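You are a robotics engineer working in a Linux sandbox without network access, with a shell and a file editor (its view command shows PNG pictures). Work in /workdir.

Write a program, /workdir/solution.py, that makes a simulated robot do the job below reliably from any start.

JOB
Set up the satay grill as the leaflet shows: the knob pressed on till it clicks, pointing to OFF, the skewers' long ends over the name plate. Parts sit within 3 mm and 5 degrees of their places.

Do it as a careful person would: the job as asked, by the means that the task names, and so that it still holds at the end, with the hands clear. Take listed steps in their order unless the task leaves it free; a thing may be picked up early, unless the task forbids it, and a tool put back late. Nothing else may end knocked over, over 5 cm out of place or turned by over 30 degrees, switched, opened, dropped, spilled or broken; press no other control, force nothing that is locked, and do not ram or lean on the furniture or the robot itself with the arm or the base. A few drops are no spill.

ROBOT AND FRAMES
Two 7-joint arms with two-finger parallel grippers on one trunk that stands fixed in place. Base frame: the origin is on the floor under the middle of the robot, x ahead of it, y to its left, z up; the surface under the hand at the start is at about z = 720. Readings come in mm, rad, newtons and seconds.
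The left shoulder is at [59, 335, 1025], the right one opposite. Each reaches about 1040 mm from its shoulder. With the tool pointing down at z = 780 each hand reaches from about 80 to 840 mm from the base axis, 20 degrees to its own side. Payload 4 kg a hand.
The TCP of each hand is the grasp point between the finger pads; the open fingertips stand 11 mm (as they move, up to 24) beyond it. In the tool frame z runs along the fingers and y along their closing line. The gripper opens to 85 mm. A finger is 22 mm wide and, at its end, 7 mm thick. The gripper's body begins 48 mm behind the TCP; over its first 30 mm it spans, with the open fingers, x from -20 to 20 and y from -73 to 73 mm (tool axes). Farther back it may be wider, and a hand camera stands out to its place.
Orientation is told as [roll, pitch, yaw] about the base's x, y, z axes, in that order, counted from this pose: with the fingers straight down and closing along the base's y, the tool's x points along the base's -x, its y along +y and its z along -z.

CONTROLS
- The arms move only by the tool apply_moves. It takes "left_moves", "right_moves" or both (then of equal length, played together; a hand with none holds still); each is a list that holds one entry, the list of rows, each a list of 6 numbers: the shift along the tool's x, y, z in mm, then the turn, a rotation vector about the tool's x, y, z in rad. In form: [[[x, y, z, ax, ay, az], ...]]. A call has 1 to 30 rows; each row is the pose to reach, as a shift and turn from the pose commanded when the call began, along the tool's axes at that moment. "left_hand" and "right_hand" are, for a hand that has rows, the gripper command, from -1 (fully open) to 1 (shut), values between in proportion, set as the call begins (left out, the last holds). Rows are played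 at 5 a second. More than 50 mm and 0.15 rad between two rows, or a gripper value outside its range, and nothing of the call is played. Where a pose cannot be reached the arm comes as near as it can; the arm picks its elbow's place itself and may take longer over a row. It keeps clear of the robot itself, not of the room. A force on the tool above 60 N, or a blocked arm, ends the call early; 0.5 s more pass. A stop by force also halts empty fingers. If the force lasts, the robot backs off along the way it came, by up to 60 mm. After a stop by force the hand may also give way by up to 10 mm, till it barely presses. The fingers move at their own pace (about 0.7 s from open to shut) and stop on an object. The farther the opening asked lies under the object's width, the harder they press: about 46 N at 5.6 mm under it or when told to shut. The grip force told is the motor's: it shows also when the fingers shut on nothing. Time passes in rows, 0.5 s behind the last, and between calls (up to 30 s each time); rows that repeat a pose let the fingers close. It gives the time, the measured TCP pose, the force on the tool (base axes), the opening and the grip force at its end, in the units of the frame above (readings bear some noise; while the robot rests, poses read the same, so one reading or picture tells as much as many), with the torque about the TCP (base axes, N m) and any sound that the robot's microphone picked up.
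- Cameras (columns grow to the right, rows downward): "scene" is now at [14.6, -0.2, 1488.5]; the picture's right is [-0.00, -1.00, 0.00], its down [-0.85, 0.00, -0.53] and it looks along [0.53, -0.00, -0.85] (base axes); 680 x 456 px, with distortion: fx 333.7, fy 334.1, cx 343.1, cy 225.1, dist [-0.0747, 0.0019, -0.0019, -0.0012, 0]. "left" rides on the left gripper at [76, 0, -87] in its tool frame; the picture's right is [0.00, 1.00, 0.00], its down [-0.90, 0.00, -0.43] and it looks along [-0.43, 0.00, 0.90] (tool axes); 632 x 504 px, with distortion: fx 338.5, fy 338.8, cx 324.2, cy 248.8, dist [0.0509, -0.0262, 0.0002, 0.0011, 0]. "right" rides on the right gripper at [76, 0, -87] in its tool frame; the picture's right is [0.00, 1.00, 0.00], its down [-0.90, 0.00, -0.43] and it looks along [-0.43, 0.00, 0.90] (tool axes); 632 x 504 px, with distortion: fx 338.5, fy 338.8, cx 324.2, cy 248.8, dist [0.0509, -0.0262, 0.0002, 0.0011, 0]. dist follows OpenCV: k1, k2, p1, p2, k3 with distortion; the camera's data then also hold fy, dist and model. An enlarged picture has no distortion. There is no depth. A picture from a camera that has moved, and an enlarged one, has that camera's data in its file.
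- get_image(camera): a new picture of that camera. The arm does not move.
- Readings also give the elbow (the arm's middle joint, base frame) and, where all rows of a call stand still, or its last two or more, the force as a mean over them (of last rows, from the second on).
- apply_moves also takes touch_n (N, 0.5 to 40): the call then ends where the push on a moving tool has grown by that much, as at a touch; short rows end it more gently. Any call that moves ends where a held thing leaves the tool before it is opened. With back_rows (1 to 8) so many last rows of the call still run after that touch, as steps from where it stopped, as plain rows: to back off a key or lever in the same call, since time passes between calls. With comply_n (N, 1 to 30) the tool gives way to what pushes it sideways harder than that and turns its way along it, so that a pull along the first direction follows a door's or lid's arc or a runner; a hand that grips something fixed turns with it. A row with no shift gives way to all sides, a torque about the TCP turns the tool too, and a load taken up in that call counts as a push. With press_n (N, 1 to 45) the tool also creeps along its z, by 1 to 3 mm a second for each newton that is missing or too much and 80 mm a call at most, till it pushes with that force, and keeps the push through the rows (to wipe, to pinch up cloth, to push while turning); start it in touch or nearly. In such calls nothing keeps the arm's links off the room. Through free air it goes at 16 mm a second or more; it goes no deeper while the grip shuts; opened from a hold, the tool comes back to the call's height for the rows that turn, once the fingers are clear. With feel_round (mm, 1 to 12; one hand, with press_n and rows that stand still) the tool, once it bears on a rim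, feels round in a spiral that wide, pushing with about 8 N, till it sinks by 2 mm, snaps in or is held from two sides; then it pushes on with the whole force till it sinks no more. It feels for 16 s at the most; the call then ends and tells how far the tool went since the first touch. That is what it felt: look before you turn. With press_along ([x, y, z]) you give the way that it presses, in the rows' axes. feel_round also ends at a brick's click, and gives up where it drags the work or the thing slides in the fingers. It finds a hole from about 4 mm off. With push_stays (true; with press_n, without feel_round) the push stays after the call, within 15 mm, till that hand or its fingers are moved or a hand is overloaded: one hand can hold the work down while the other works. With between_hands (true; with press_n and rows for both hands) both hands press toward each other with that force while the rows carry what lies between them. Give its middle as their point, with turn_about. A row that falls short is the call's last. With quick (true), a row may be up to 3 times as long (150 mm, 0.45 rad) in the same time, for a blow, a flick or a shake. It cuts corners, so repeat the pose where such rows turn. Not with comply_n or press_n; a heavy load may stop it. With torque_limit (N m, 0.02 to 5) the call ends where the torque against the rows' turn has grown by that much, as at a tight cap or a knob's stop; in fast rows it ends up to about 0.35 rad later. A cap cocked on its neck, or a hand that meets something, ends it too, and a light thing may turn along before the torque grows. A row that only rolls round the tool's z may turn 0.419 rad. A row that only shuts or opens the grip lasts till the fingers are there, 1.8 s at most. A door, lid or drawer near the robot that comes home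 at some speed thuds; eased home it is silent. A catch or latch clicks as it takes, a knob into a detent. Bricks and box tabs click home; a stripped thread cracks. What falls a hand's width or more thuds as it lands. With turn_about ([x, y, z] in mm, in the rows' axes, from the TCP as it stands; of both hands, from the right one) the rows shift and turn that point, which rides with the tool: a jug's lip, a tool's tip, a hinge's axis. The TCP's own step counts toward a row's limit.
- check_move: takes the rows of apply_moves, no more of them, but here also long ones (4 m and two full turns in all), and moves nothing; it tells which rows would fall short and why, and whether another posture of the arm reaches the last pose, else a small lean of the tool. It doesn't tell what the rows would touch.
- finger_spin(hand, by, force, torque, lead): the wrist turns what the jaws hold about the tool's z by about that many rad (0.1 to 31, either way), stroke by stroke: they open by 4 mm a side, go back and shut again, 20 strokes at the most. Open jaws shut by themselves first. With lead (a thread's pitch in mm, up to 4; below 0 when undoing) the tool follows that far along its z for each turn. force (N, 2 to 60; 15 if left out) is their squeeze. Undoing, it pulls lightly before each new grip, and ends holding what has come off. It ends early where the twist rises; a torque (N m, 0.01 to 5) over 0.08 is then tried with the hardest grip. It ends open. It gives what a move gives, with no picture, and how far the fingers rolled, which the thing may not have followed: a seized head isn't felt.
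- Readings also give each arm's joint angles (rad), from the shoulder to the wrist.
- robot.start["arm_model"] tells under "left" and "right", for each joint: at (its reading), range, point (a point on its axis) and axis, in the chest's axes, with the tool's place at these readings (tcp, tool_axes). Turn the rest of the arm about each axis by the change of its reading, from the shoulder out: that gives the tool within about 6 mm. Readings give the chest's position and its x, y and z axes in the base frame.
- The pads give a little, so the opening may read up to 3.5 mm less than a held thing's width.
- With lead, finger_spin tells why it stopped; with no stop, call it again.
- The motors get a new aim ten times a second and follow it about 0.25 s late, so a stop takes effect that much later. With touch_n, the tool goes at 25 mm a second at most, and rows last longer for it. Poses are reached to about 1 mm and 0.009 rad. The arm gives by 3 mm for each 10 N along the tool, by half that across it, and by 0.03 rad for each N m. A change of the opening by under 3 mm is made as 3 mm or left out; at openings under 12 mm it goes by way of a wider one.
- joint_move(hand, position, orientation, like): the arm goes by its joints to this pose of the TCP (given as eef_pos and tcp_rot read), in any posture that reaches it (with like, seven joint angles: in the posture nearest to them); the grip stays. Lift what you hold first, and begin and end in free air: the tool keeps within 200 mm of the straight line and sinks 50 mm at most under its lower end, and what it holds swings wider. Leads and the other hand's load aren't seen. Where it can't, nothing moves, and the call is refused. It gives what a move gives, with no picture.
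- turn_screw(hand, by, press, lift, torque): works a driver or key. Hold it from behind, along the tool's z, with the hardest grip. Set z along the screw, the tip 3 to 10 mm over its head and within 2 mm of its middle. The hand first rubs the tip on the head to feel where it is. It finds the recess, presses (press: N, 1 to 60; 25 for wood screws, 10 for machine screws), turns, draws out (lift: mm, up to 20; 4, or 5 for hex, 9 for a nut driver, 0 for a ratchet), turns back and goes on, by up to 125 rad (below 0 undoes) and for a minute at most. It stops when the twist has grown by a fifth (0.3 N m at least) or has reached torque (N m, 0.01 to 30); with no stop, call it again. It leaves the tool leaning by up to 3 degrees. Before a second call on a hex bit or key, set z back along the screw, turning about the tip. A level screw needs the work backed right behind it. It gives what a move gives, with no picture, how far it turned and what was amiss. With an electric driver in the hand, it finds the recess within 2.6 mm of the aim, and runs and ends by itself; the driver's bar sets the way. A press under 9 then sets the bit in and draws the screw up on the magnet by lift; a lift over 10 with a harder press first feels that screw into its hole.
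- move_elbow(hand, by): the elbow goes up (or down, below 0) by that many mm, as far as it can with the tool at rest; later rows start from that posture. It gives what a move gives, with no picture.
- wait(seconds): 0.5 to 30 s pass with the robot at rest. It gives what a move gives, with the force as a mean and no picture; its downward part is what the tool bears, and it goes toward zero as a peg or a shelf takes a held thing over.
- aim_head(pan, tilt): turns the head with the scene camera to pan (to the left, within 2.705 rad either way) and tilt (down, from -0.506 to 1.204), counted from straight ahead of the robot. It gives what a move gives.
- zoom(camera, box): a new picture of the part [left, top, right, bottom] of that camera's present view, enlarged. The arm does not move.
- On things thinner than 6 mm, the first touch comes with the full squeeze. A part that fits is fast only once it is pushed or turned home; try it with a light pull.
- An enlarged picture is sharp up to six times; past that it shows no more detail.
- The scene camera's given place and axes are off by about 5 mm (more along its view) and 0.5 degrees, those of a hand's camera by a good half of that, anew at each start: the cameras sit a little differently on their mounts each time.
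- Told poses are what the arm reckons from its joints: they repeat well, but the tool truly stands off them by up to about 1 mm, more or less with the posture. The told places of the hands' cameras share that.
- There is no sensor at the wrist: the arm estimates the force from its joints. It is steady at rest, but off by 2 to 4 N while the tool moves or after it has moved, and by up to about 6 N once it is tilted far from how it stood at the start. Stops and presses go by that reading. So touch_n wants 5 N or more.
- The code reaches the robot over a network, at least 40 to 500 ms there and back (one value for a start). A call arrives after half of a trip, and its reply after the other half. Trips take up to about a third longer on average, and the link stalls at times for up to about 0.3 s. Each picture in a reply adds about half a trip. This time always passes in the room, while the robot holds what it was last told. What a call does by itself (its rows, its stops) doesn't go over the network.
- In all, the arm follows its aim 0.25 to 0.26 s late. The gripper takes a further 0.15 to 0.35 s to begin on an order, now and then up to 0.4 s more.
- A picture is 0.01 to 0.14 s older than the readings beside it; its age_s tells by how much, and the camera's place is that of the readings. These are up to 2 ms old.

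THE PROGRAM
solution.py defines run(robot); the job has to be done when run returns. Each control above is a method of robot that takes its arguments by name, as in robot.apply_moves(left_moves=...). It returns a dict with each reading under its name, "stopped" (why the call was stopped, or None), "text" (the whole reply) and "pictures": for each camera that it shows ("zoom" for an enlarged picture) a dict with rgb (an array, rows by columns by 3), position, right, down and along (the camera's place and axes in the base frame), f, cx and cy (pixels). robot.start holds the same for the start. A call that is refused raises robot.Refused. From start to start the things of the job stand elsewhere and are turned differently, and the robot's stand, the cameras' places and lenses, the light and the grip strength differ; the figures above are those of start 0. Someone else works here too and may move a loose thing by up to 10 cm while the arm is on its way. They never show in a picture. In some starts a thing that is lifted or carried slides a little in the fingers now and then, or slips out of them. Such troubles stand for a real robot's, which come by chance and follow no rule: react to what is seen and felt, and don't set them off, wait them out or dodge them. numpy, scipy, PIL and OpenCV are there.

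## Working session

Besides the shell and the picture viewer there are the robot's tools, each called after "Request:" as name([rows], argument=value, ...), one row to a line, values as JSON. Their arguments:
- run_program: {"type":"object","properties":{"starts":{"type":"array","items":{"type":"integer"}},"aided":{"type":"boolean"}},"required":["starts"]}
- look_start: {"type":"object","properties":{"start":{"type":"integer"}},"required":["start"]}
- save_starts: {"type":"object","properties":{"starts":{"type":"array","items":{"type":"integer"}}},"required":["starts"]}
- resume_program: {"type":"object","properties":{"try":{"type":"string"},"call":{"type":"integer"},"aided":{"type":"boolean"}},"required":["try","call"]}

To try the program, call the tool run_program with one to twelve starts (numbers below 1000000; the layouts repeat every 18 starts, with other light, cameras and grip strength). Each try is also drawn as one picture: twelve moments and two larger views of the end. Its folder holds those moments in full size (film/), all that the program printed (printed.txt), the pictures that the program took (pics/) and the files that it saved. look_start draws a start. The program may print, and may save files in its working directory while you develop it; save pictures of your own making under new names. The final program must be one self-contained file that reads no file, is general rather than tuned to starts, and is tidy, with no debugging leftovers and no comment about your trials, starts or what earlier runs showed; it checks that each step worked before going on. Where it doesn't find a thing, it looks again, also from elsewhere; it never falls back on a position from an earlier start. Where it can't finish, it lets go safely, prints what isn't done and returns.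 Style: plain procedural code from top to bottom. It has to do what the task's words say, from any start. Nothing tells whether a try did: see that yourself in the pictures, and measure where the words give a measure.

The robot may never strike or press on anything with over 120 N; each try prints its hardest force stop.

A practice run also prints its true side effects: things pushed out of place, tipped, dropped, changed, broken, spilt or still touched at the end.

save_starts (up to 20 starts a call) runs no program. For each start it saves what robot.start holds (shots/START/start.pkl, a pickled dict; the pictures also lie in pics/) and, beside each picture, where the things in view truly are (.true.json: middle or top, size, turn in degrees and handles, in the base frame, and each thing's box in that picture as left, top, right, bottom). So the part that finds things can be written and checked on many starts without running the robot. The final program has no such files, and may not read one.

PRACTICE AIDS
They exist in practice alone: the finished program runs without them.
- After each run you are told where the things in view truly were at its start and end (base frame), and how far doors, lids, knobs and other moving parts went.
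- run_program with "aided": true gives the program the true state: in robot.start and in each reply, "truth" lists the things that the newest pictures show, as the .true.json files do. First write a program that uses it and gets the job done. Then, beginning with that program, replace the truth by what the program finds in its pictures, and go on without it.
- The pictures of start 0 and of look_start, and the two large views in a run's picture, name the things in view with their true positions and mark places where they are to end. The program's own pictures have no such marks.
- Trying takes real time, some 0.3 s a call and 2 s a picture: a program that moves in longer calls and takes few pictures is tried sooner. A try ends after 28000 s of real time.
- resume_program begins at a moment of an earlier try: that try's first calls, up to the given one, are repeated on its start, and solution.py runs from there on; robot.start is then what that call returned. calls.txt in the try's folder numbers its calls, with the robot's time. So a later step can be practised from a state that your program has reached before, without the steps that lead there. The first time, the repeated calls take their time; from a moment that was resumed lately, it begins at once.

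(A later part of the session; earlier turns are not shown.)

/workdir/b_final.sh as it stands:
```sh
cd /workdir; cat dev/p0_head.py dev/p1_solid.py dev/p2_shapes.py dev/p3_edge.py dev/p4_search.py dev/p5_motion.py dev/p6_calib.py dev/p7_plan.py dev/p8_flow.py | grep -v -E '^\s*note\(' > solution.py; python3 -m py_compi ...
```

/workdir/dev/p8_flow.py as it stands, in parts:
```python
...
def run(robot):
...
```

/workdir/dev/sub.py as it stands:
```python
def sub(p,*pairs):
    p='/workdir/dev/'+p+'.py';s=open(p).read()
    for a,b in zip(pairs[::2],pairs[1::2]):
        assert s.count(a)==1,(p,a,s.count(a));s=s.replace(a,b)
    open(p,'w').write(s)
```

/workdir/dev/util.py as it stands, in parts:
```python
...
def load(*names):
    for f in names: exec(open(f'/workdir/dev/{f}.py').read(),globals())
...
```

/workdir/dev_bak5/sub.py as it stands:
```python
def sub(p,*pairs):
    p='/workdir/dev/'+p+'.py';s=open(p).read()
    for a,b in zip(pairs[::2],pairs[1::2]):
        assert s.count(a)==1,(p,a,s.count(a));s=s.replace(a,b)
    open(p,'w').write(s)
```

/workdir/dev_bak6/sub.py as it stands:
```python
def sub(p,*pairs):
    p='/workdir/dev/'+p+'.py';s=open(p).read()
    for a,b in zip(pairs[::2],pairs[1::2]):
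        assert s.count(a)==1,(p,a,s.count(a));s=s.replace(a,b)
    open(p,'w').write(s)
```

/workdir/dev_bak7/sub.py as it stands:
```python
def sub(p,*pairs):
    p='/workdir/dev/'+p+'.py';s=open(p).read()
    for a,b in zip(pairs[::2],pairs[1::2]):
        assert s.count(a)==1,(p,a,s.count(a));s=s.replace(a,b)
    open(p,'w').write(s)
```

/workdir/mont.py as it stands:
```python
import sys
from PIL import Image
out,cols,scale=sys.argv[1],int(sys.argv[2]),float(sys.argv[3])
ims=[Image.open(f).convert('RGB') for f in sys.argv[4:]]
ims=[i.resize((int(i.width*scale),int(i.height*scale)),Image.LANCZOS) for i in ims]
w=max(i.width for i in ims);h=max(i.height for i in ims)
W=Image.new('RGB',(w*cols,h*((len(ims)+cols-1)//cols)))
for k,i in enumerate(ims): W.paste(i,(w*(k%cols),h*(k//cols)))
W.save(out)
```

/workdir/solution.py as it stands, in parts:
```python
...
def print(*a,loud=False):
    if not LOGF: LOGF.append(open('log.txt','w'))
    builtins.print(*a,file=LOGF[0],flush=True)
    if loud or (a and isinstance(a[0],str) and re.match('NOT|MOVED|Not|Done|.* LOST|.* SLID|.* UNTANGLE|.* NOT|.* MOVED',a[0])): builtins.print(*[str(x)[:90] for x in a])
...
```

```bash
cd /workdir; cp -r dev dev_bak8; sh b_final.sh; wc -l solution.py; grep -n "note(\|open(\|pickle\|truth" solution.py; grep -n -i -E "#.*(start [0-9]|trial|run [0-9]|earlier)" solution.py; python3 - <<'E'
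import ast,re,collections
s=open('/workdir/solution.py').read();t=ast.parse(s)
words=collections.Counter(re.findall(r'\w+',s))
for n in t.body:
    names=[n.name] if isinstance(n,ast.FunctionDef) else [x.id for tg in getattr(n,'targets',[]) for x in ast.walk(tg) if isinstance(x,ast.Name)]
    for k in names:
        if words[k]<2 and k!='run': print('unused',k)
print('longest',max(map(len,s.split('\n'))),'blank3',len(re.findall(r'\n\n\n\n',s)))
E
head -12 solution.py; grep -n "def travel" -A32 solution.py; grep -n "picking up and setting down" -B3 -A22 solution.py
```

```text
1699 solution.py
longest 165 blank3 0
import functools
import itertools
import re

import numpy as np
import cv2
from scipy.ndimage import grey_dilation
from scipy.optimize import least_squares
from scipy.spatial.transform import Rotation


# ---------------------------------------------------------------- geometry
1040:def travel(hand, goal, opening=None, load=None, then=()):
1041-    """Bring the tool to a pose through free air, ready to go on through further ones; tells whether it got there.
1042-    Fingers that have no room to open at the start do so at the end."""
1043-    def way():
1044-        return gliding(hand, route(hand, goal, max(reading(hand, 'grip_width'), opening or 0), load), 30 if load else 45)
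1045-
1046-    if (opening or 0) > reading(hand, 'grip_width') + 5 and clearance(gripper(opening), aim(hand), obstacles()) < 5:
1047-        arrived = travel(hand, goal, then=then)
1048-        if arrived:
1049-            set_opening(hand, opening)
1050-        return arrived
1051-    for fell_short in (False, True):
1052-        poses = way()
1053-        if fell_short or any(awkward(hand, *posture) for posture in postures(hand, poses + list(then), False)):
1054-            if any(tangled(hand, *posture) for posture in postures(hand, poses, True)):
1055-                untangle(hand)
1056-                poses = way()
1057-            if not guide(hand, poses):
1058-                return False
1059-            poses = straight(aim(hand), goal, 12) + [goal] * 3
1060-        if play(hand, poses, opening)['stopped']:
1061-            return False
1062-        miss = difference(goal, tool_pose(hand))
1063-        if np.linalg.norm(miss[:3]) < 8 and np.linalg.norm(miss[3:]) < 0.06:
1064-            return True
1065-    return False
1066-
1067-
1068-def park(hand):
1069-    """Take the hand up and aside, out of the way of the head's camera and the other arm."""
1070-    side = 1 if hand == 'left' else -1
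1071-    pose = frame((330, 25 + side * 325, 1000), turn('z', side * 90) @ DOWN)
1072-    if WORLD['grill'] is None:
1444-    return view
1445-
1446-
1447:# ---------------------------------------------------------------- picking up and setting down
1448-
1449-def grips(hand):
1450-    return reading(hand, 'grip_width') > 1.4
1451-
1452-
1453-def release(hand, width, pressed=False):
1454-    """Open the fingers a little and draw them out along their own line; after a press in one step, as the arm then aims deeper than it stands."""
1455-    set_opening(hand, width + 9)
1456-    out = aim(hand) @ frame((0, 0, -HOVER))
1457-    if pressed:
1458-        play(hand, [out] * 3)
1459-    else:
1460-        creep(hand, [out], 6, 15)
1461-
1462-
1463-def let_go(part):
1464-    part['held'] = None
1465-    release(part['hand'], part['width'], part['fast'])
1466-
1467-
1468-def follow_hold(part, view):
1469-    """Learn from the picture how the part lies in the fingers now, unmoved or slid down; tells whether it is seen there."""
```

```bash
cd /workdir; python3 - <<'E'
exec(open('dev/sub.py').read())
sub('p0_head','import functools\n','''"""Set up the satay grill in the leaflet's order: liner, burner, three flame tents, two rails, the knob and six skewers.

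Each part is found by fitting its shape to the hand cameras' pictures. It is gripped, checked in the fingers,
lowered into its seat by touch and checked there; a part that has moved or slipped is looked for and taken anew.
"""
import functools
''')
E
sh b_final.sh; cp solution.py solution_028.py; md5sum solution.py
```

```text
12ab0675bf4d0a18609664bd1ba83258  solution.py
```

Request:
run_program(starts=[180,181,182,183,184,185,186,187,188,189,190,191])

```text
start 180: the program ran to its end; ended at 963 s after 368 calls; force stops 0; side effects: none; picture: runs/028_start180/film.png
truly, at the start (base frame, mm): drip liner middle [581.0, -442.0, 744.0], turned 168.0 degrees; burner tube middle [389.0, 30.0, 756.0], turned -90.0 degrees; flame tent middle [400.0, -271.0, 751.0], turned 77.0 degrees; flame tent middle [535.0, -301.0, 751.0], turned 0.0 degrees; flame tent middle [645.0, -301.0, 751.0], turned 0.0 degrees; notched rail middle [476.0, 20.0, 748.0], turned -90.0 degrees; notched rail middle [433.0, 20.0, 748.0], turned -90.0 degrees; satay skewer middle [410.0, 300.0, 748.0], turned 0.0 degrees; satay skewer middle [460.0, 300.0, 748.0], turned 0.0 degrees; satay skewer middle [510.0, 300.0, 748.0], turned 0.0 degrees; satay skewer middle [560.0, 300.0, 748.0], turned 0.0 degrees; satay skewer middle [610.0, 300.0, 748.0], turned 0.0 degrees; satay skewer middle [660.0, 300.0, 748.0], turned 0.0 degrees; grill knob middle [356.0, -143.0, 742.0], turned 113.0 degrees; grill body middle [585.0, -44.0, 784.0], turned -90.0 degrees; leaf platter middle [535.0, 301.0, 737.0], turned -90.0 degrees
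truly, at the end (base frame, mm): drip liner middle [586.0, -5.0, 764.0], turned -90.0 degrees; burner tube middle [585.0, -6.0, 782.0], turned -90.0 degrees; flame tent middle [585.0, 80.0, 809.0], turned 90.0 degrees; flame tent middle [584.0, -5.0, 809.0], turned 90.0 degrees; flame tent middle [584.0, -89.0, 809.0], turned 90.0 degrees; notched rail middle [523.0, -5.0, 833.0], turned -90.0 degrees; notched rail middle [647.0, -5.0, 833.0], turned -90.0 degrees; satay skewer middle [565.0, -100.0, 838.0], turned -90.0 degrees; satay skewer middle [567.0, -63.0, 838.0], turned -90.0 degrees; satay skewer middle [566.0, -25.0, 837.0], turned -90.0 degrees; satay skewer middle [566.0, 14.0, 838.0], turned -90.0 degrees; satay skewer middle [566.0, 51.0, 838.0], turned -90.0 degrees; satay skewer middle [566.0, 90.0, 838.0], turned -89.0 degrees; grill knob middle [525.0, -177.0, 829.0], turned -90.0 degrees; leaf platter middle [535.0, 301.0, 737.0], turned -90.0 degrees; grill body middle [585.0, -44.0, 784.0], turned -90.0 degrees
Done: the grill is set up as the leaflet shows.

start 181: the program ran to its end; ended at 797 s after 344 calls; force stops 0; side effects: none; picture: runs/028_start181/film.png
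truly, at the start (base frame, mm): drip liner middle [606.0, -555.0, 744.0], turned -176.0 degrees; burner tube middle [489.0, -70.0, 756.0], turned -90.0 degrees; flame tent middle [525.0, -401.0, 751.0], turned 0.0 degrees; flame tent middle [635.0, -401.0, 751.0], turned 0.0 degrees; flame tent middle [745.0, -401.0, 751.0], turned 0.0 degrees; notched rail middle [576.0, -80.0, 748.0], turned -90.0 degrees; notched rail middle [533.0, -80.0, 748.0], turned -90.0 degrees; satay skewer middle [510.0, 200.0, 748.0], turned 0.0 degrees; satay skewer middle [560.0, 200.0, 748.0], turned 0.0 degrees; satay skewer middle [610.0, 200.0, 748.0], turned 0.0 degrees; satay skewer middle [660.0, 200.0, 748.0], turned 0.0 degrees; satay skewer middle [710.0, 200.0, 748.0], turned 0.0 degrees; satay skewer middle [760.0, 200.0, 748.0], turned 0.0 degrees; grill knob middle [479.0, -293.0, 749.0], turned 145.0 degrees; grill body middle [685.0, -144.0, 784.0], turned -90.0 degrees; leaf platter middle [635.0, 201.0, 737.0], turned -90.0 degrees
truly, at the end (base frame, mm): drip liner middle [685.0, -105.0, 764.0], turned -90.0 degrees; burner tube middle [685.0, -106.0, 782.0], turned -90.0 degrees; flame tent middle [685.0, -22.0, 809.0], turned 90.0 degrees; flame tent middle [686.0, -106.0, 809.0], turned 90.0 degrees; flame tent middle [685.0, -189.0, 809.0], turned 90.0 degrees; notched rail middle [623.0, -105.0, 833.0], turned -90.0 degrees; notched rail middle [747.0, -106.0, 833.0], turned 90.0 degrees; satay skewer middle [665.0, -200.0, 838.0], turned -90.0 degrees; satay skewer middle [666.0, -162.0, 837.0], turned -90.0 degrees; satay skewer middle [666.0, -124.0, 837.0], turned -90.0 degrees; satay skewer middle [666.0, -87.0, 838.0], turned -91.0 degrees; satay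 skewer middle [666.0, -48.0, 838.0], turned -90.0 degrees; satay skewer middle [666.0, -11.0, 837.0], turned -90.0 degrees; grill knob middle [625.0, -277.0, 829.0], turned -90.0 degrees; grill body middle [685.0, -144.0, 784.0], turned -90.0 degrees; leaf platter middle [635.0, 201.0, 737.0], turned -90.0 degrees
Done: the grill is set up as the leaflet shows.

start 182: the program ran to its end; ended at 915 s after 327 calls; force stops 0; side effects: none; picture: runs/028_start182/film.png
truly, at the start (base frame, mm): drip liner middle [585.0, -525.0, 744.0], turned 0.0 degrees; burner tube middle [439.0, -70.0, 756.0], turned -90.0 degrees; flame tent middle [448.0, -375.0, 751.0], turned 5.0 degrees; flame tent middle [585.0, -401.0, 751.0], turned 0.0 degrees; flame tent middle [695.0, -401.0, 751.0], turned 0.0 degrees; notched rail middle [526.0, -80.0, 748.0], turned -90.0 degrees; notched rail middle [483.0, -80.0, 748.0], turned -90.0 degrees; satay skewer middle [460.0, 200.0, 748.0], turned 0.0 degrees; satay skewer middle [510.0, 200.0, 748.0], turned 0.0 degrees; satay skewer middle [560.0, 200.0, 748.0], turned 0.0 degrees; satay skewer middle [610.0, 200.0, 748.0], turned 0.0 degrees; satay skewer middle [660.0, 200.0, 748.0], turned 0.0 degrees; satay skewer middle [710.0, 200.0, 748.0], turned 0.0 degrees; grill knob middle [727.0, -505.0, 749.0], turned 151.0 degrees; grill body middle [635.0, -144.0, 784.0], turned -90.0 degrees; leaf platter middle [585.0, 201.0, 737.0], turned -90.0 degrees
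truly, at the end (base frame, mm): drip liner middle [636.0, -106.0, 764.0], turned 90.0 degrees; burner tube middle [635.0, -105.0, 782.0], turned -90.0 degrees; flame tent middle [635.0, -21.0, 809.0], turned 90.0 degrees; flame tent middle [635.0, -105.0, 809.0], turned 90.0 degrees; flame tent middle [636.0, -189.0, 809.0], turned 90.0 degrees; notched rail middle [574.0, -105.0, 833.0], turned -90.0 degrees; notched rail middle [698.0, -106.0, 833.0], turned -90.0 degrees; satay skewer middle [615.0, -200.0, 838.0], turned -90.0 degrees; satay skewer middle [615.0, -163.0, 838.0], turned -91.0 degrees; satay skewer middle [615.0, -124.0, 838.0], turned -90.0 degrees; satay skewer middle [615.0, -86.0, 838.0], turned -90.0 degrees; satay skewer middle [615.0, -48.0, 838.0], turned -90.0 degrees; satay skewer middle [616.0, -10.0, 838.0], turned -90.0 degrees; grill knob middle [575.0, -277.0, 829.0], turned -90.0 degrees; grill body middle [635.0, -144.0, 784.0], turned -90.0 degrees; leaf platter middle [585.0, 201.0, 737.0], turned -90.0 degrees
Done: the grill is set up as the leaflet shows.

start 183: the program ran to its end; ended at 821 s after 343 calls; force stops 0; side effects: none; picture: runs/028_start183/film.png
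truly, at the start (base frame, mm): drip liner middle [489.0, -425.0, 744.0], turned -3.0 degrees; burner tube middle [389.0, 30.0, 756.0], turned -90.0 degrees; flame tent middle [425.0, -301.0, 751.0], turned 0.0 degrees; flame tent middle [535.0, -301.0, 751.0], turned 0.0 degrees; flame tent middle [653.0, -413.0, 751.0], turned 164.0 degrees; notched rail middle [476.0, 20.0, 748.0], turned -90.0 degrees; notched rail middle [433.0, 20.0, 748.0], turned -90.0 degrees; satay skewer middle [410.0, 300.0, 748.0], turned 0.0 degrees; satay skewer middle [460.0, 300.0, 748.0], turned 0.0 degrees; satay skewer middle [510.0, 300.0, 748.0], turned 0.0 degrees; satay skewer middle [560.0, 300.0, 748.0], turned 0.0 degrees; satay skewer middle [610.0, 300.0, 748.0], turned 0.0 degrees; satay skewer middle [660.0, 300.0, 748.0], turned 0.0 degrees; grill knob middle [444.0, -156.0, 749.0], turned 165.0 degrees; grill body middle [585.0, -44.0, 784.0], turned -90.0 degrees; leaf platter middle [535.0, 301.0, 737.0], turned -90.0 degrees
truly, at the end (base frame, mm): drip liner middle [585.0, -6.0, 764.0], turned 90.0 degrees; burner tube middle [586.0, -5.0, 782.0], turned -90.0 degrees; flame tent middle [586.0, 79.0, 809.0], turned 90.0 degrees; flame tent middle [586.0, -6.0, 809.0], turned 90.0 degrees; flame tent middle [585.0, -89.0, 809.0], turned -90.0 degrees; notched rail middle [524.0, -6.0, 833.0], turned -90.0 degrees; notched rail middle [647.0, -5.0, 833.0], turned -90.0 degrees; satay skewer middle [565.0, -101.0, 838.0], turned -90.0 degrees; satay skewer middle [565.0, -62.0, 838.0], turned -89.0 degrees; satay skewer middle [565.0, -24.0, 838.0], turned -91.0 degrees; satay skewer middle [565.0, 14.0, 838.0], turned -90.0 degrees; satay skewer middle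 [565.0, 52.0, 838.0], turned -90.0 degrees; satay skewer middle [565.0, 89.0, 838.0], turned -90.0 degrees; grill knob middle [525.0, -177.0, 829.0], turned -90.0 degrees; leaf platter middle [535.0, 301.0, 737.0], turned -90.0 degrees; grill body middle [585.0, -44.0, 784.0], turned -90.0 degrees
Done: the grill is set up as the leaflet shows.

start 184: the program ran to its end; ended at 768 s after 332 calls; force stops 0; side effects: none; picture: runs/028_start184/film.png
truly, at the start (base frame, mm): drip liner middle [518.0, -453.0, 744.0], turned -170.0 degrees; burner tube middle [389.0, 30.0, 756.0], turned -90.0 degrees; flame tent middle [425.0, -301.0, 751.0], turned 0.0 degrees; flame tent middle [535.0, -301.0, 751.0], turned 0.0 degrees; flame tent middle [645.0, -301.0, 751.0], turned 0.0 degrees; notched rail middle [476.0, 20.0, 748.0], turned -90.0 degrees; notched rail middle [433.0, 20.0, 748.0], turned -90.0 degrees; satay skewer middle [410.0, 300.0, 748.0], turned 0.0 degrees; satay skewer middle [460.0, 300.0, 748.0], turned 0.0 degrees; satay skewer middle [510.0, 300.0, 748.0], turned 0.0 degrees; satay skewer middle [560.0, 300.0, 748.0], turned 0.0 degrees; satay skewer middle [610.0, 300.0, 748.0], turned 0.0 degrees; satay skewer middle [660.0, 300.0, 748.0], turned 0.0 degrees; grill knob middle [425.0, -207.0, 749.0], turned -4.0 degrees; grill body middle [585.0, -44.0, 784.0], turned -90.0 degrees; grill board middle [535.0, -30.0, 739.0], turned -90.0 degrees
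truly, at the end (base frame, mm): drip liner middle [585.0, -4.0, 764.0], turned -90.0 degrees; burner tube middle [585.0, -6.0, 782.0], turned -90.0 degrees; flame tent middle [586.0, 79.0, 809.0], turned 90.0 degrees; flame tent middle [585.0, -4.0, 809.0], turned 90.0 degrees; flame tent middle [585.0, -89.0, 809.0], turned 90.0 degrees; notched rail middle [524.0, -4.0, 833.0], turned -90.0 degrees; notched rail middle [647.0, -5.0, 833.0], turned -90.0 degrees; satay skewer middle [565.0, -100.0, 838.0], turned -91.0 degrees; satay skewer middle [566.0, -61.0, 838.0], turned -91.0 degrees; satay skewer middle [566.0, -23.0, 838.0], turned -90.0 degrees; satay skewer middle [566.0, 13.0, 838.0], turned -90.0 degrees; satay skewer middle [566.0, 52.0, 838.0], turned -91.0 degrees; satay skewer middle [565.0, 90.0, 838.0], turned -90.0 degrees; grill knob middle [525.0, -177.0, 829.0], turned -90.0 degrees; leaf platter middle [535.0, 301.0, 737.0], turned -90.0 degrees; grill body middle [585.0, -44.0, 784.0], turned -90.0 degrees
Done: the grill is set up as the leaflet shows.

start 185: the program ran to its end; ended at 840 s after 326 calls; force stops 0; side effects: none; picture: runs/028_start185/film.png
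truly, at the start (base frame, mm): drip liner middle [535.0, -425.0, 744.0], turned 0.0 degrees; burner tube middle [389.0, 30.0, 756.0], turned -90.0 degrees; flame tent middle [425.0, -301.0, 751.0], turned 0.0 degrees; flame tent middle [535.0, -301.0, 751.0], turned 0.0 degrees; flame tent middle [645.0, -301.0, 751.0], turned 0.0 degrees; notched rail middle [476.0, 20.0, 748.0], turned -90.0 degrees; notched rail middle [433.0, 20.0, 748.0], turned -90.0 degrees; satay skewer middle [410.0, 300.0, 748.0], turned 0.0 degrees; satay skewer middle [460.0, 300.0, 748.0], turned 0.0 degrees; satay skewer middle [510.0, 300.0, 748.0], turned 0.0 degrees; satay skewer middle [560.0, 300.0, 748.0], turned 0.0 degrees; satay skewer middle [610.0, 300.0, 748.0], turned 0.0 degrees; satay skewer middle [660.0, 300.0, 748.0], turned 0.0 degrees; grill knob middle [372.0, -185.0, 749.0], turned -168.0 degrees; grill body middle [585.0, -44.0, 784.0], turned -90.0 degrees; grill board middle [535.0, -30.0, 739.0], turned -90.0 degrees
truly, at the end (base frame, mm): drip liner middle [585.0, -6.0, 764.0], turned 90.0 degrees; burner tube middle [585.0, -5.0, 782.0], turned -90.0 degrees; flame tent middle [585.0, 79.0, 809.0], turned 90.0 degrees; flame tent middle [585.0, -5.0, 809.0], turned 90.0 degrees; flame tent middle [585.0, -89.0, 809.0], turned 90.0 degrees; notched rail middle [524.0, -5.0, 833.0], turned -90.0 degrees; notched rail middle [647.0, -5.0, 833.0], turned -90.0 degrees; satay skewer middle [565.0, -100.0, 837.0], turned -90.0 degrees; satay skewer middle [565.0, -63.0, 837.0], turned -90.0 degrees; satay skewer middle [565.0, -25.0, 837.0], turned -90.0 degrees; satay skewer middle [565.0, 14.0, 837.0], turned -90.0 degrees; satay skewer middle [565.0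, 52.0, 837.0], turned -89.0 degrees; satay skewer middle [566.0, 90.0, 837.0], turned -90.0 degrees; grill knob middle [525.0, -177.0, 829.0], turned -90.0 degrees; leaf platter middle [535.0, 301.0, 737.0], turned -90.0 degrees; grill body middle [585.0, -44.0, 784.0], turned -90.0 degrees
Done: the grill is set up as the leaflet shows.

start 186: the program ran to its end; ended at 781 s after 340 calls; force stops 0; side effects: none; picture: runs/028_start186/film.png
truly, at the start (base frame, mm): drip liner middle [612.0, -443.0, 744.0], turned -173.0 degrees; burner tube middle [489.0, 30.0, 756.0], turned -90.0 degrees; flame tent middle [525.0, -301.0, 751.0], turned 0.0 degrees; flame tent middle [635.0, -269.0, 751.0], turned -89.0 degrees; flame tent middle [745.0, -301.0, 751.0], turned 0.0 degrees; notched rail middle [576.0, 20.0, 748.0], turned -90.0 degrees; notched rail middle [533.0, 20.0, 748.0], turned -90.0 degrees; satay skewer middle [510.0, 300.0, 748.0], turned 0.0 degrees; satay skewer middle [560.0, 300.0, 748.0], turned 0.0 degrees; satay skewer middle [610.0, 300.0, 748.0], turned 0.0 degrees; satay skewer middle [660.0, 300.0, 748.0], turned 0.0 degrees; satay skewer middle [710.0, 300.0, 748.0], turned 0.0 degrees; satay skewer middle [760.0, 300.0, 748.0], turned 0.0 degrees; grill knob middle [500.0, -157.0, 749.0], turned -21.0 degrees; grill body middle [685.0, -44.0, 784.0], turned -90.0 degrees; grill board middle [635.0, -30.0, 739.0], turned -90.0 degrees
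truly, at the end (base frame, mm): drip liner middle [685.0, -6.0, 764.0], turned -90.0 degrees; burner tube middle [685.0, -6.0, 782.0], turned -90.0 degrees; flame tent middle [685.0, 79.0, 809.0], turned -90.0 degrees; flame tent middle [685.0, -5.0, 809.0], turned -90.0 degrees; flame tent middle [686.0, -89.0, 809.0], turned 90.0 degrees; notched rail middle [623.0, -5.0, 833.0], turned -90.0 degrees; notched rail middle [747.0, -5.0, 833.0], turned -90.0 degrees; satay skewer middle [667.0, -100.0, 838.0], turned -90.0 degrees; satay skewer middle [666.0, -62.0, 838.0], turned -90.0 degrees; satay skewer middle [666.0, -24.0, 837.0], turned -90.0 degrees; satay skewer middle [666.0, 14.0, 837.0], turned -90.0 degrees; satay skewer middle [667.0, 52.0, 838.0], turned -90.0 degrees; satay skewer middle [667.0, 90.0, 838.0], turned -90.0 degrees; grill knob middle [625.0, -177.0, 829.0], turned -90.0 degrees; leaf platter middle [635.0, 301.0, 737.0], turned -90.0 degrees
Done: the grill is set up as the leaflet shows.

start 187: the program ran to its end; ended at 874 s after 328 calls; force stops 0; side effects: none; picture: runs/028_start187/film.png
truly, at the start (base frame, mm): drip liner middle [585.0, -425.0, 744.0], turned 0.0 degrees; burner tube middle [439.0, 30.0, 756.0], turned -90.0 degrees; flame tent middle [475.0, -301.0, 751.0], turned 0.0 degrees; flame tent middle [585.0, -301.0, 751.0], turned 0.0 degrees; flame tent middle [695.0, -301.0, 751.0], turned 0.0 degrees; notched rail middle [526.0, 20.0, 748.0], turned -90.0 degrees; notched rail middle [483.0, 20.0, 748.0], turned -90.0 degrees; satay skewer middle [460.0, 300.0, 748.0], turned 0.0 degrees; satay skewer middle [510.0, 300.0, 748.0], turned 0.0 degrees; satay skewer middle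 [560.0, 300.0, 748.0], turned 0.0 degrees; satay skewer middle [610.0, 300.0, 748.0], turned 0.0 degrees; satay skewer middle [660.0, 300.0, 748.0], turned 0.0 degrees; satay skewer middle [710.0, 300.0, 748.0], turned 0.0 degrees; grill knob middle [406.0, -196.0, 742.0], turned -87.0 degrees; grill body middle [635.0, -44.0, 784.0], turned -90.0 degrees; leaf platter middle [585.0, 301.0, 737.0], turned -90.0 degrees
truly, at the end (base frame, mm): drip liner middle [635.0, -5.0, 764.0], turned 90.0 degrees; burner tube middle [635.0, -6.0, 782.0], turned -90.0 degrees; flame tent middle [636.0, 79.0, 809.0], turned -90.0 degrees; flame tent middle [635.0, -5.0, 809.0], turned 90.0 degrees; flame tent middle [636.0, -89.0, 809.0], turned 90.0 degrees; notched rail middle [573.0, -6.0, 833.0], turned -90.0 degrees; notched rail middle [697.0, -6.0, 833.0], turned -90.0 degrees; satay skewer middle [616.0, -100.0, 838.0], turned -90.0 degrees; satay skewer middle [616.0, -63.0, 837.0], turned -90.0 degrees; satay skewer middle [615.0, -25.0, 837.0], turned -90.0 degrees; satay skewer middle [616.0, 13.0, 837.0], turned -90.0 degrees; satay skewer middle [617.0, 52.0, 838.0], turned -90.0 degrees; satay skewer middle [616.0, 89.0, 837.0], turned -90.0 degrees; grill knob middle [575.0, -177.0, 829.0], turned -90.0 degrees; leaf platter middle [585.0, 301.0, 737.0], turned -90.0 degrees; grill body middle [635.0, -44.0, 784.0], turned -90.0 degrees
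Done: the grill is set up as the leaflet shows.

start 188: the program ran to its end; ended at 774 s after 313 calls; force stops 0; side effects: none; picture: runs/028_start188/film.png
truly, at the start (base frame, mm): drip liner middle [485.0, -425.0, 744.0], turned 0.0 degrees; burner tube middle [339.0, 30.0, 756.0], turned -90.0 degrees; flame tent middle [375.0, -301.0, 751.0], turned 0.0 degrees; flame tent middle [485.0, -301.0, 751.0], turned 0.0 degrees; flame tent middle [595.0, -301.0, 751.0], turned 0.0 degrees; notched rail middle [426.0, 20.0, 748.0], turned -90.0 degrees; notched rail middle [383.0, 20.0, 748.0], turned -90.0 degrees; satay skewer middle [360.0, 300.0, 748.0], turned 0.0 degrees; satay skewer middle [410.0, 300.0, 748.0], turned 0.0 degrees; satay skewer middle [460.0, 300.0, 748.0], turned 0.0 degrees; satay skewer middle [510.0, 300.0, 748.0], turned 0.0 degrees; satay skewer middle [560.0, 300.0, 748.0], turned 0.0 degrees; satay skewer middle [610.0, 300.0, 748.0], turned 0.0 degrees; grill knob middle [392.0, -190.0, 749.0], turned -102.0 degrees; grill body middle [535.0, -44.0, 784.0], turned -90.0 degrees; leaf platter middle [485.0, 301.0, 737.0], turned -90.0 degrees
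truly, at the end (base frame, mm): drip liner middle [535.0, -6.0, 764.0], turned 90.0 degrees; burner tube middle [535.0, -6.0, 782.0], turned -90.0 degrees; flame tent middle [535.0, 79.0, 809.0], turned 90.0 degrees; flame tent middle [535.0, -5.0, 809.0], turned 90.0 degrees; flame tent middle [536.0, -89.0, 809.0], turned 90.0 degrees; notched rail middle [473.0, -5.0, 833.0], turned -90.0 degrees; notched rail middle [597.0, -6.0, 833.0], turned -90.0 degrees; satay skewer middle [515.0, -100.0, 837.0], turned -90.0 degrees; satay skewer middle [515.0, -62.0, 837.0], turned -90.0 degrees; satay skewer middle [514.0, -24.0, 837.0], turned -90.0 degrees; satay skewer middle [516.0, 14.0, 837.0], turned -89.0 degrees; satay skewer middle [515.0, 52.0, 837.0], turned -90.0 degrees; satay skewer middle [515.0, 90.0, 837.0], turned -90.0 degrees; grill knob middle [475.0, -177.0, 829.0], turned -90.0 degrees; leaf platter middle [485.0, 301.0, 737.0], turned -90.0 degrees; grill body middle [535.0, -44.0, 784.0], turned -90.0 degrees
Done: the grill is set up as the leaflet shows.

start 189: the program ran to its end; ended at 834 s after 359 calls; force stops 0; side effects: none; picture: runs/028_start189/film.png
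truly, at the start (base frame, mm): drip liner middle [490.0, -516.0, 744.0], turned -9.0 degrees; burner tube middle [339.0, -20.0, 756.0], turned -90.0 degrees; flame tent middle [348.0, -356.0, 751.0], turned 130.0 degrees; flame tent middle [485.0, -351.0, 751.0], turned 0.0 degrees; flame tent middle [595.0, -351.0, 751.0], turned 0.0 degrees; notched rail middle [426.0, -30.0, 748.0], turned -90.0 degrees; notched rail middle [383.0, -30.0, 748.0], turned -90.0 degrees; satay skewer middle [360.0, 250.0, 748.0], turned 0.0 degrees; satay skewer middle [410.0, 250.0, 748.0], turned 0.0 degrees; satay skewer middle [460.0, 250.0, 748.0], turned 0.0 degrees; satay skewer middle [510.0, 250.0, 748.0], turned 0.0 degrees; satay skewer middle [560.0, 250.0, 748.0], turned 0.0 degrees; satay skewer middle [610.0, 250.0, 748.0], turned 0.0 degrees; grill knob middle [332.0, -194.0, 749.0], turned 26.0 degrees; grill body middle [535.0, -94.0, 784.0], turned -90.0 degrees; grill leaflet middle [792.0, -341.0, 853.0], turned -85.0 degrees
truly, at the end (base frame, mm): drip liner middle [536.0, -56.0, 764.0], turned 90.0 degrees; burner tube middle [535.0, -55.0, 782.0], turned -90.0 degrees; flame tent middle [535.0, 29.0, 809.0], turned -90.0 degrees; flame tent middle [535.0, -56.0, 809.0], turned 90.0 degrees; flame tent middle [535.0, -139.0, 809.0], turned 90.0 degrees; notched rail middle [473.0, -55.0, 833.0], turned -90.0 degrees; notched rail middle [597.0, -55.0, 833.0], turned -90.0 degrees; satay skewer middle [516.0, -151.0, 837.0], turned -90.0 degrees; satay skewer middle [516.0, -113.0, 837.0], turned -90.0 degrees; satay skewer middle [517.0, -75.0, 838.0], turned -90.0 degrees; satay skewer middle [515.0, -37.0, 837.0], turned -90.0 degrees; satay skewer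 middle [516.0, 1.0, 837.0], turned -90.0 degrees; satay skewer middle [516.0, 40.0, 837.0], turned -90.0 degrees; grill knob middle [475.0, -227.0, 829.0], turned -90.0 degrees; leaf platter middle [485.0, 251.0, 737.0], turned -90.0 degrees; grill body middle [535.0, -94.0, 784.0], turned -90.0 degrees
Done: the grill is set up as the leaflet shows.

start 190: the program ran to its end; ended at 807 s after 341 calls; force stops 0; side effects: none; picture: runs/028_start190/film.png
truly, at the start (base frame, mm): drip liner middle [585.0, -525.0, 744.0], turned 0.0 degrees; burner tube middle [439.0, -70.0, 756.0], turned -90.0 degrees; flame tent middle [466.0, -412.0, 751.0], turned -62.0 degrees; flame tent middle [585.0, -401.0, 751.0], turned 0.0 degrees; flame tent middle [695.0, -401.0, 751.0], turned 0.0 degrees; notched rail middle [526.0, -80.0, 748.0], turned -90.0 degrees; notched rail middle [483.0, -80.0, 748.0], turned -90.0 degrees; satay skewer middle [460.0, 200.0, 748.0], turned 0.0 degrees; satay skewer middle [510.0, 200.0, 748.0], turned 0.0 degrees; satay skewer middle [560.0, 200.0, 748.0], turned 0.0 degrees; satay skewer middle [610.0, 200.0, 748.0], turned 0.0 degrees; satay skewer middle [660.0, 200.0, 748.0], turned 0.0 degrees; satay skewer middle [710.0, 200.0, 748.0], turned 0.0 degrees; grill knob middle [445.0, -254.0, 749.0], turned 66.0 degrees; grill body middle [635.0, -144.0, 784.0], turned -90.0 degrees; leaf platter middle [585.0, 201.0, 737.0], turned -90.0 degrees
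truly, at the end (base frame, mm): drip liner middle [635.0, -105.0, 764.0], turned 90.0 degrees; burner tube middle [635.0, -105.0, 782.0], turned -90.0 degrees; flame tent middle [634.0, -21.0, 809.0], turned 90.0 degrees; flame tent middle [636.0, -106.0, 809.0], turned 90.0 degrees; flame tent middle [635.0, -189.0, 809.0], turned 90.0 degrees; notched rail middle [573.0, -105.0, 833.0], turned -90.0 degrees; notched rail middle [697.0, -105.0, 833.0], turned -90.0 degrees; satay skewer middle [615.0, -200.0, 838.0], turned -91.0 degrees; satay skewer middle [615.0, -162.0, 837.0], turned -89.0 degrees; satay skewer middle [615.0, -124.0, 838.0], turned -89.0 degrees; satay skewer middle [615.0, -86.0, 837.0], turned -89.0 degrees; satay skewer middle [614.0, -48.0, 838.0], turned -90.0 degrees; satay skewer middle [615.0, -10.0, 838.0], turned -89.0 degrees; grill knob middle [575.0, -277.0, 829.0], turned -90.0 degrees; grill body middle [635.0, -144.0, 784.0], turned -90.0 degrees; leaf platter middle [585.0, 201.0, 737.0], turned -90.0 degrees
Done: the grill is set up as the leaflet shows.

start 191: the program ran to its end; ended at 988 s after 357 calls; force stops 0; side effects: none; picture: runs/028_start191/film.png
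truly, at the start (base frame, mm): drip liner middle [487.0, -447.0, 744.0], turned 170.0 degrees; burner tube middle [389.0, 30.0, 756.0], turned -90.0 degrees; flame tent middle [425.0, -301.0, 751.0], turned 0.0 degrees; flame tent middle [535.0, -301.0, 751.0], turned 0.0 degrees; flame tent middle [645.0, -301.0, 751.0], turned 0.0 degrees; notched rail middle [476.0, 20.0, 748.0], turned -90.0 degrees; notched rail middle [433.0, 20.0, 748.0], turned -90.0 degrees; satay skewer middle [410.0, 300.0, 748.0], turned 0.0 degrees; satay skewer middle [460.0, 300.0, 748.0], turned 0.0 degrees; satay skewer middle [510.0, 300.0, 748.0], turned 0.0 degrees; satay skewer middle [560.0, 300.0, 748.0], turned 0.0 degrees; satay skewer middle [610.0, 300.0, 748.0], turned 0.0 degrees; satay skewer middle [660.0, 300.0, 748.0], turned 0.0 degrees; grill knob middle [373.0, -213.0, 749.0], turned 102.0 degrees; grill body middle [585.0, -44.0, 784.0], turned -90.0 degrees; grill board middle [535.0, -30.0, 739.0], turned -90.0 degrees
truly, at the end (base frame, mm): drip liner middle [585.0, -5.0, 764.0], turned -90.0 degrees; burner tube middle [585.0, -6.0, 782.0], turned -90.0 degrees; flame tent middle [584.0, 78.0, 809.0], turned 90.0 degrees; flame tent middle [584.0, -5.0, 809.0], turned 90.0 degrees; flame tent middle [585.0, -89.0, 809.0], turned 90.0 degrees; notched rail middle [523.0, -5.0, 833.0], turned -90.0 degrees; notched rail middle [647.0, -6.0, 833.0], turned -90.0 degrees; satay skewer middle [564.0, -99.0, 837.0], turned -90.0 degrees; satay skewer middle [564.0, -61.0, 837.0], turned -90.0 degrees; satay skewer middle [565.0, -23.0, 837.0], turned -91.0 degrees; satay skewer middle [565.0, 15.0, 837.0], turned -90.0 degrees; satay skewer middle [565.0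, 53.0, 837.0], turned -90.0 degrees; satay skewer middle [567.0, 90.0, 837.0], turned -90.0 degrees; grill knob middle [525.0, -177.0, 829.0], turned -90.0 degrees; leaf platter middle [535.0, 301.0, 737.0], turned -90.0 degrees; grill body middle [585.0, -44.0, 784.0], turned -90.0 degrees
Done: the grill is set up as the leaflet shows.
```

View /workdir/runs/028_start181/film.png

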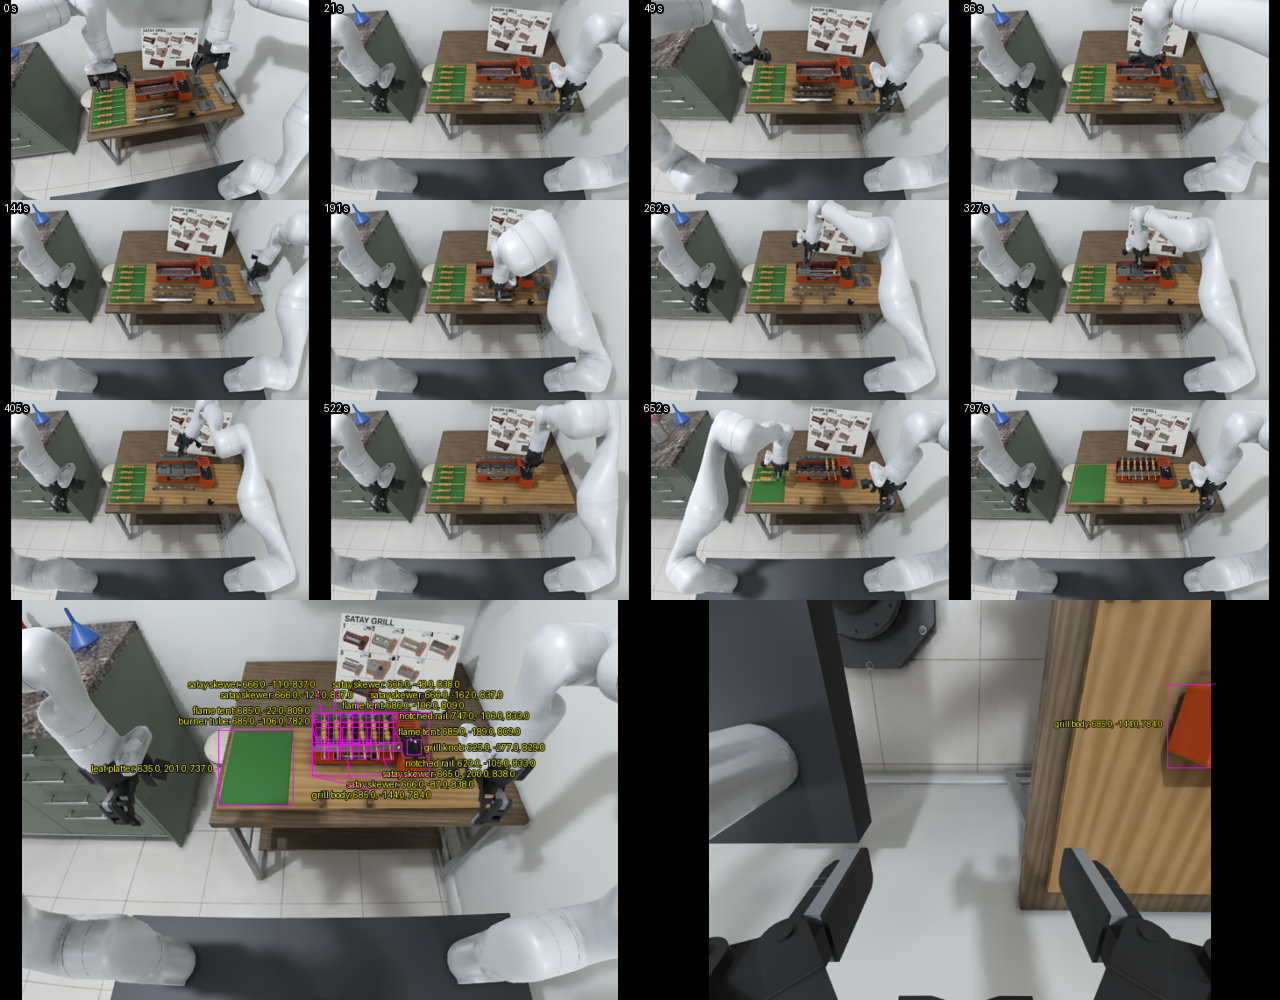

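```bash
cd /workdir; for d in runs/028_*; do echo $d $(grep -c get_image $d/calls.txt) $(grep -c joint_move $d/calls.txt) $(wc -l < $d/calls.txt); done; ls runs/028_start181; grep -n SYMMETRIC dev/p*.py | cut -c1-160
```

```text
runs/028_start180 92 24 368
runs/028_start181 91 5 344
runs/028_start182 88 5 327
runs/028_start183 91 10 343
runs/028_start184 91 2 332
runs/028_start185 91 0 326
runs/028_start186 91 6 340
runs/028_start187 89 9 328
runs/028_start188 88 0 313
runs/028_start189 93 11 359
runs/028_start190 91 6 341
runs/028_start191 94 2 357
calls.txt
film
film.png
pics
printed.txt
solution.py
dev/p4_search.py:11:SYMMETRIC = ('liner', 'tent', 'rail')
dev/p4_search.py:115:    fold = 2 if kind in SYMMETRIC else 1
dev/p4_search.py:172:    within = min(within, 90) if kind in SYMMETRIC else within
dev/p7_plan.py:43:    return [pose, pose @ frame(axes=turn('z', 180))] if kind in SYMMETRIC else [pose]
```

```bash
cd /workdir; cat runs/028_start181/pics/$(ls runs/028_start181/pics | grep right.json | tail -1) | head -c 600; echo; cat > dev/seq.py <<'E'
import json,glob,sys,numpy as np,re
for d in sorted(glob.glob('/workdir/runs/'+sys.argv[1]+'*')):
    fs=sorted(glob.glob(d+'/pics/*.json'));out=[]
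    for f in fs:
        n,c=f.split('/')[-1][:-5].split('_')
        if int(n)==0 or c=='scene': continue
        j=json.load(open(f));p=np.array(j['position']);a=np.array(j['along'])
        out.append((int(n),c[0],p))
    out=out[15:]
    r=[x for x in out if x[1]=='r'];l=[x for x in out if x[1]=='l']
    print(d[-8:],'R',len(r),'L',len(l),' '.join(f"{n}:{p[2]:.0f}" for n,c,p in r))
E
python3 dev/seq.py 028 | cut -c1-460
```

```text
{"position": [697.9, -278.7, 983.9], "right": [-0.0085, -1.0, 0.0027], "down": [-0.9024, 0.0088, 0.4308], "along": [-0.4308, 0.0012, -0.9024], "f": 338.5, "cx": 324.2, "cy": 248.8, "fy": 338.8, "dist": [0.0509, -0.0262, 0.0002, 0.0011, 0], "model": "radial", "age_s": 0.015}
start180 R 45 L 31 51:945 57:897 66:897 69:954 79:962 81:963 85:906 92:906 94:950 97:912 106:990 109:929 111:930 114:914 121:915 124:966 132:980 134:923 137:908 145:907 148:966 157:982 159:924 162:908 169:908 171:963 179:982 181:957 185:894 191:894 193:959 202:1052 205:948 209:888 214:889 216:958 223:1042 235:852 237:846 241:854 264:906 268:904 275:903 277:963 286:984
start181 R 44 L 31 56:944 59:895 68:896 71:954 80:962 83:963 86:906 94:907 97:951 99:912 107:992 109:937 113:922 119:922 122:978 130:984 132:924 135:910 144:924 147:924 150:908 157:908 159:966 167:981 169:924 172:910 179:909 181:964 189:982 191:909 195:860 201:863 205:928 212:1043 215:949 218:889 224:890 226:958 232:1041 235:901 238:902 245:904 247:963 259:984
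start182 R 41 L 31 60:946 63:898 71:896 74:952 83:962 86:966 89:908 96:906 99:950 101:911 109:991 111:926 115:910 122:908 124:965 131:980 133:923 137:909 142:908 145:965 153:981 155:924 158:909 164:909 166:967 174:980 176:954 179:891 186:894 188:959 197:1051 200:948 203:888 210:889 212:957 221:1043 223:900 226:905 233:904 235:963 243:983
start183 R 44 L 31 49:945 53:897 59:896 62:952 70:963 73:964 76:907 83:907 86:951 88:911 95:991 97:924 101:909 106:909 109:967 116:981 119:924 122:909 129:909 131:966 139:981 141:923 145:909 152:908 155:967 162:981 165:957 167:957 170:894 176:894 178:958 187:1052 190:948 194:888 199:889 201:958 209:1041 211:923 216:901 227:905 230:904 236:903 238:963 247:983
start184 R 44 L 31 49:946 55:896 61:896 64:952 73:964 76:964 79:907 85:907 88:951 90:912 99:990 102:923 105:907 112:908 114:967 122:981 125:923 128:908 130:922 132:922 136:907 142:908 146:966 155:981 157:923 160:908 167:909 169:966 178:982 180:957 183:894 191:895 193:959 201:1051 204:948 208:888 215:890 217:959 224:1042 226:930 229:903 236:903 238:963 247:983
start185 R 44 L 31 51:945 55:896 61:896 64:953 72:963 75:966 78:906 88:964 92:906 97:907 100:950 102:911 109:991 111:923 115:908 120:908 123:966 130:981 132:923 135:908 141:908 143:966 150:981 152:924 156:909 161:908 164:964 170:981 173:957 176:894 181:894 184:958 190:1052 193:948 197:887 202:889 204:957 213:1042 215:903 217:903 221:903 226:903 228:961 238:983
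start186 R 44 L 31 56:959 60:910 62:958 65:959 69:909 75:910 77:967 88:966 91:964 94:906 102:906 105:949 107:911 115:991 117:886 121:878 127:878 130:932 139:974 142:936 146:922 153:922 156:980 165:985 167:922 170:908 178:910 180:966 189:982 191:978 194:914 202:921 204:986 212:1058 215:950 218:889 224:891 226:958 233:1043 236:904 239:904 246:902 248:962 259:984
start187 R 42 L 31 58:946 62:896 68:896 71:953 80:964 83:965 86:906 93:906 96:949 98:909 106:990 109:907 112:893 120:894 122:952 130:971 133:922 136:907 143:907 145:967 152:981 155:923 158:907 166:907 168:963 176:980 178:970 181:905 189:906 191:974 199:1051 202:948 205:888 211:889 213:958 220:1041 222:908 224:906 231:908 236:909 238:912 247:984
start188 R 41 L 31 49:945 53:897 59:895 62:951 72:963 74:964 78:907 84:907 87:951 89:911 98:991 101:925 104:909 111:908 113:965 121:980 123:924 126:908 132:909 134:966 141:980 144:923 147:908 152:908 155:964 161:980 164:955 167:893 172:893 175:958 181:1041 184:948 188:888 193:888 195:956 202:1040 204:902 207:903 213:903 215:962 223:983
start189 R 46 L 31 61:943 68:897 74:897 77:953 86:963 89:965 92:907 99:907 102:951 104:911 113:991 115:924 119:910 125:908 129:965 137:981 139:924 143:909 145:924 147:925 150:909 160:922 164:908 169:908 173:967 182:981 184:923 187:909 193:909 195:967 203:981 205:957 208:894 214:893 216:958 222:1041 225:948 229:874 235:877 237:945 244:1041 246:904 249:904 256:904 259:963 268:983
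start190 R 44 L 31 58:943 61:896 64:943 66:944 70:896 77:897 80:949 89:963 92:966 95:908 102:906 105:951 107:912 116:990 118:923 122:908 129:908 133:968 142:981 144:923 148:907 155:908 158:967 167:981 169:925 172:911 179:908 181:964 190:981 192:958 195:895 202:893 204:957 212:1051 215:950 219:888 225:890 227:958 236:1042 238:905 241:905 248:903 251:962 260:983
start191 R 43 L 35 51:945 57:897 65:896 68:953 79:964 81:966 85:908 92:907 94:950 97:911 104:990 106:923 110:909 116:909 119:966 128:981 130:925 134:910 140:909 143:967 152:982 154:924 157:909 163:910 165:966 172:982 174:958 177:894 185:893 187:958 195:1052 198:950 201:889 209:890 211:957 218:1041 220:898 223:901 234:905 238:904 243:903 245:963 253:983
```

```bash
cd /workdir/runs; python3 - <<'E'
import subprocess,glob
L=[(181,(135,144)),(185,(78,88)),(189,(143,145,150,160)),(184,(128,130)),(186,(60,62)),(190,(61,64)),(183,(216,227)),(191,(223,234)),(180,(241,264))]
fs=[glob.glob(f'/workdir/runs/028_start{s}/pics/{n:03d}_*.png')[0] for s,ns in L for n in ns]
subprocess.run(['python3','/workdir/mont.py','/workdir/pics/m.png','5','0.42']+fs)
E
for s in 181:135:144 185:78:88 189:150:160 183:216:227 191:223:234; do IFS=: read a b c <<< $s; echo $a $(sed -n "${b},${c}p" 028_start$a/calls.txt | awk '{printf "%s/%s ",$2,substr($4,1,1)}'); done; ls 028_start191/pics | grep left.png | tr '\n' ' ' | sed 's/_left.png//g'
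```

```text
181 324.8/a 326.8/a 329.4/a 331.0/a 331.1/g 337.0/a 337.1/g 340.5/a 342.1/a 342.1/g
185 226.5/g 229.7/a 229.9/g 231.8/a 234.2/a 236.4/a 239.2/a 241.2/a 241.5/g 247.9/a 248.1/g
189 357.4/a 359.1/a 359.2/g 365.1/a 365.3/g 368.8/a 370.4/a 370.5/g 372.5/a 374.9/a 377.1/a
183 547.6/j 549.3/j 551.0/j 551.9/j 553.4/a 559.6/a 559.8/g 563.6/a 565.5/a 565.6/g 567.7/a 568.9/a
191 659.1/a 662.3/a 662.9/g 669.9/a 670.4/g 672.8/a 674.4/a 676.1/a 678.5/a 681.0/a 684.0/a 686.3/a
000 009 012 015 017 020 023 025 256 259 265 267 275 277 281 287 289 297 299 302 308 310 317 319 322 328 331 337 339 342 347 350 358 360 363 370 373 380 383 389 391 400 402 
```

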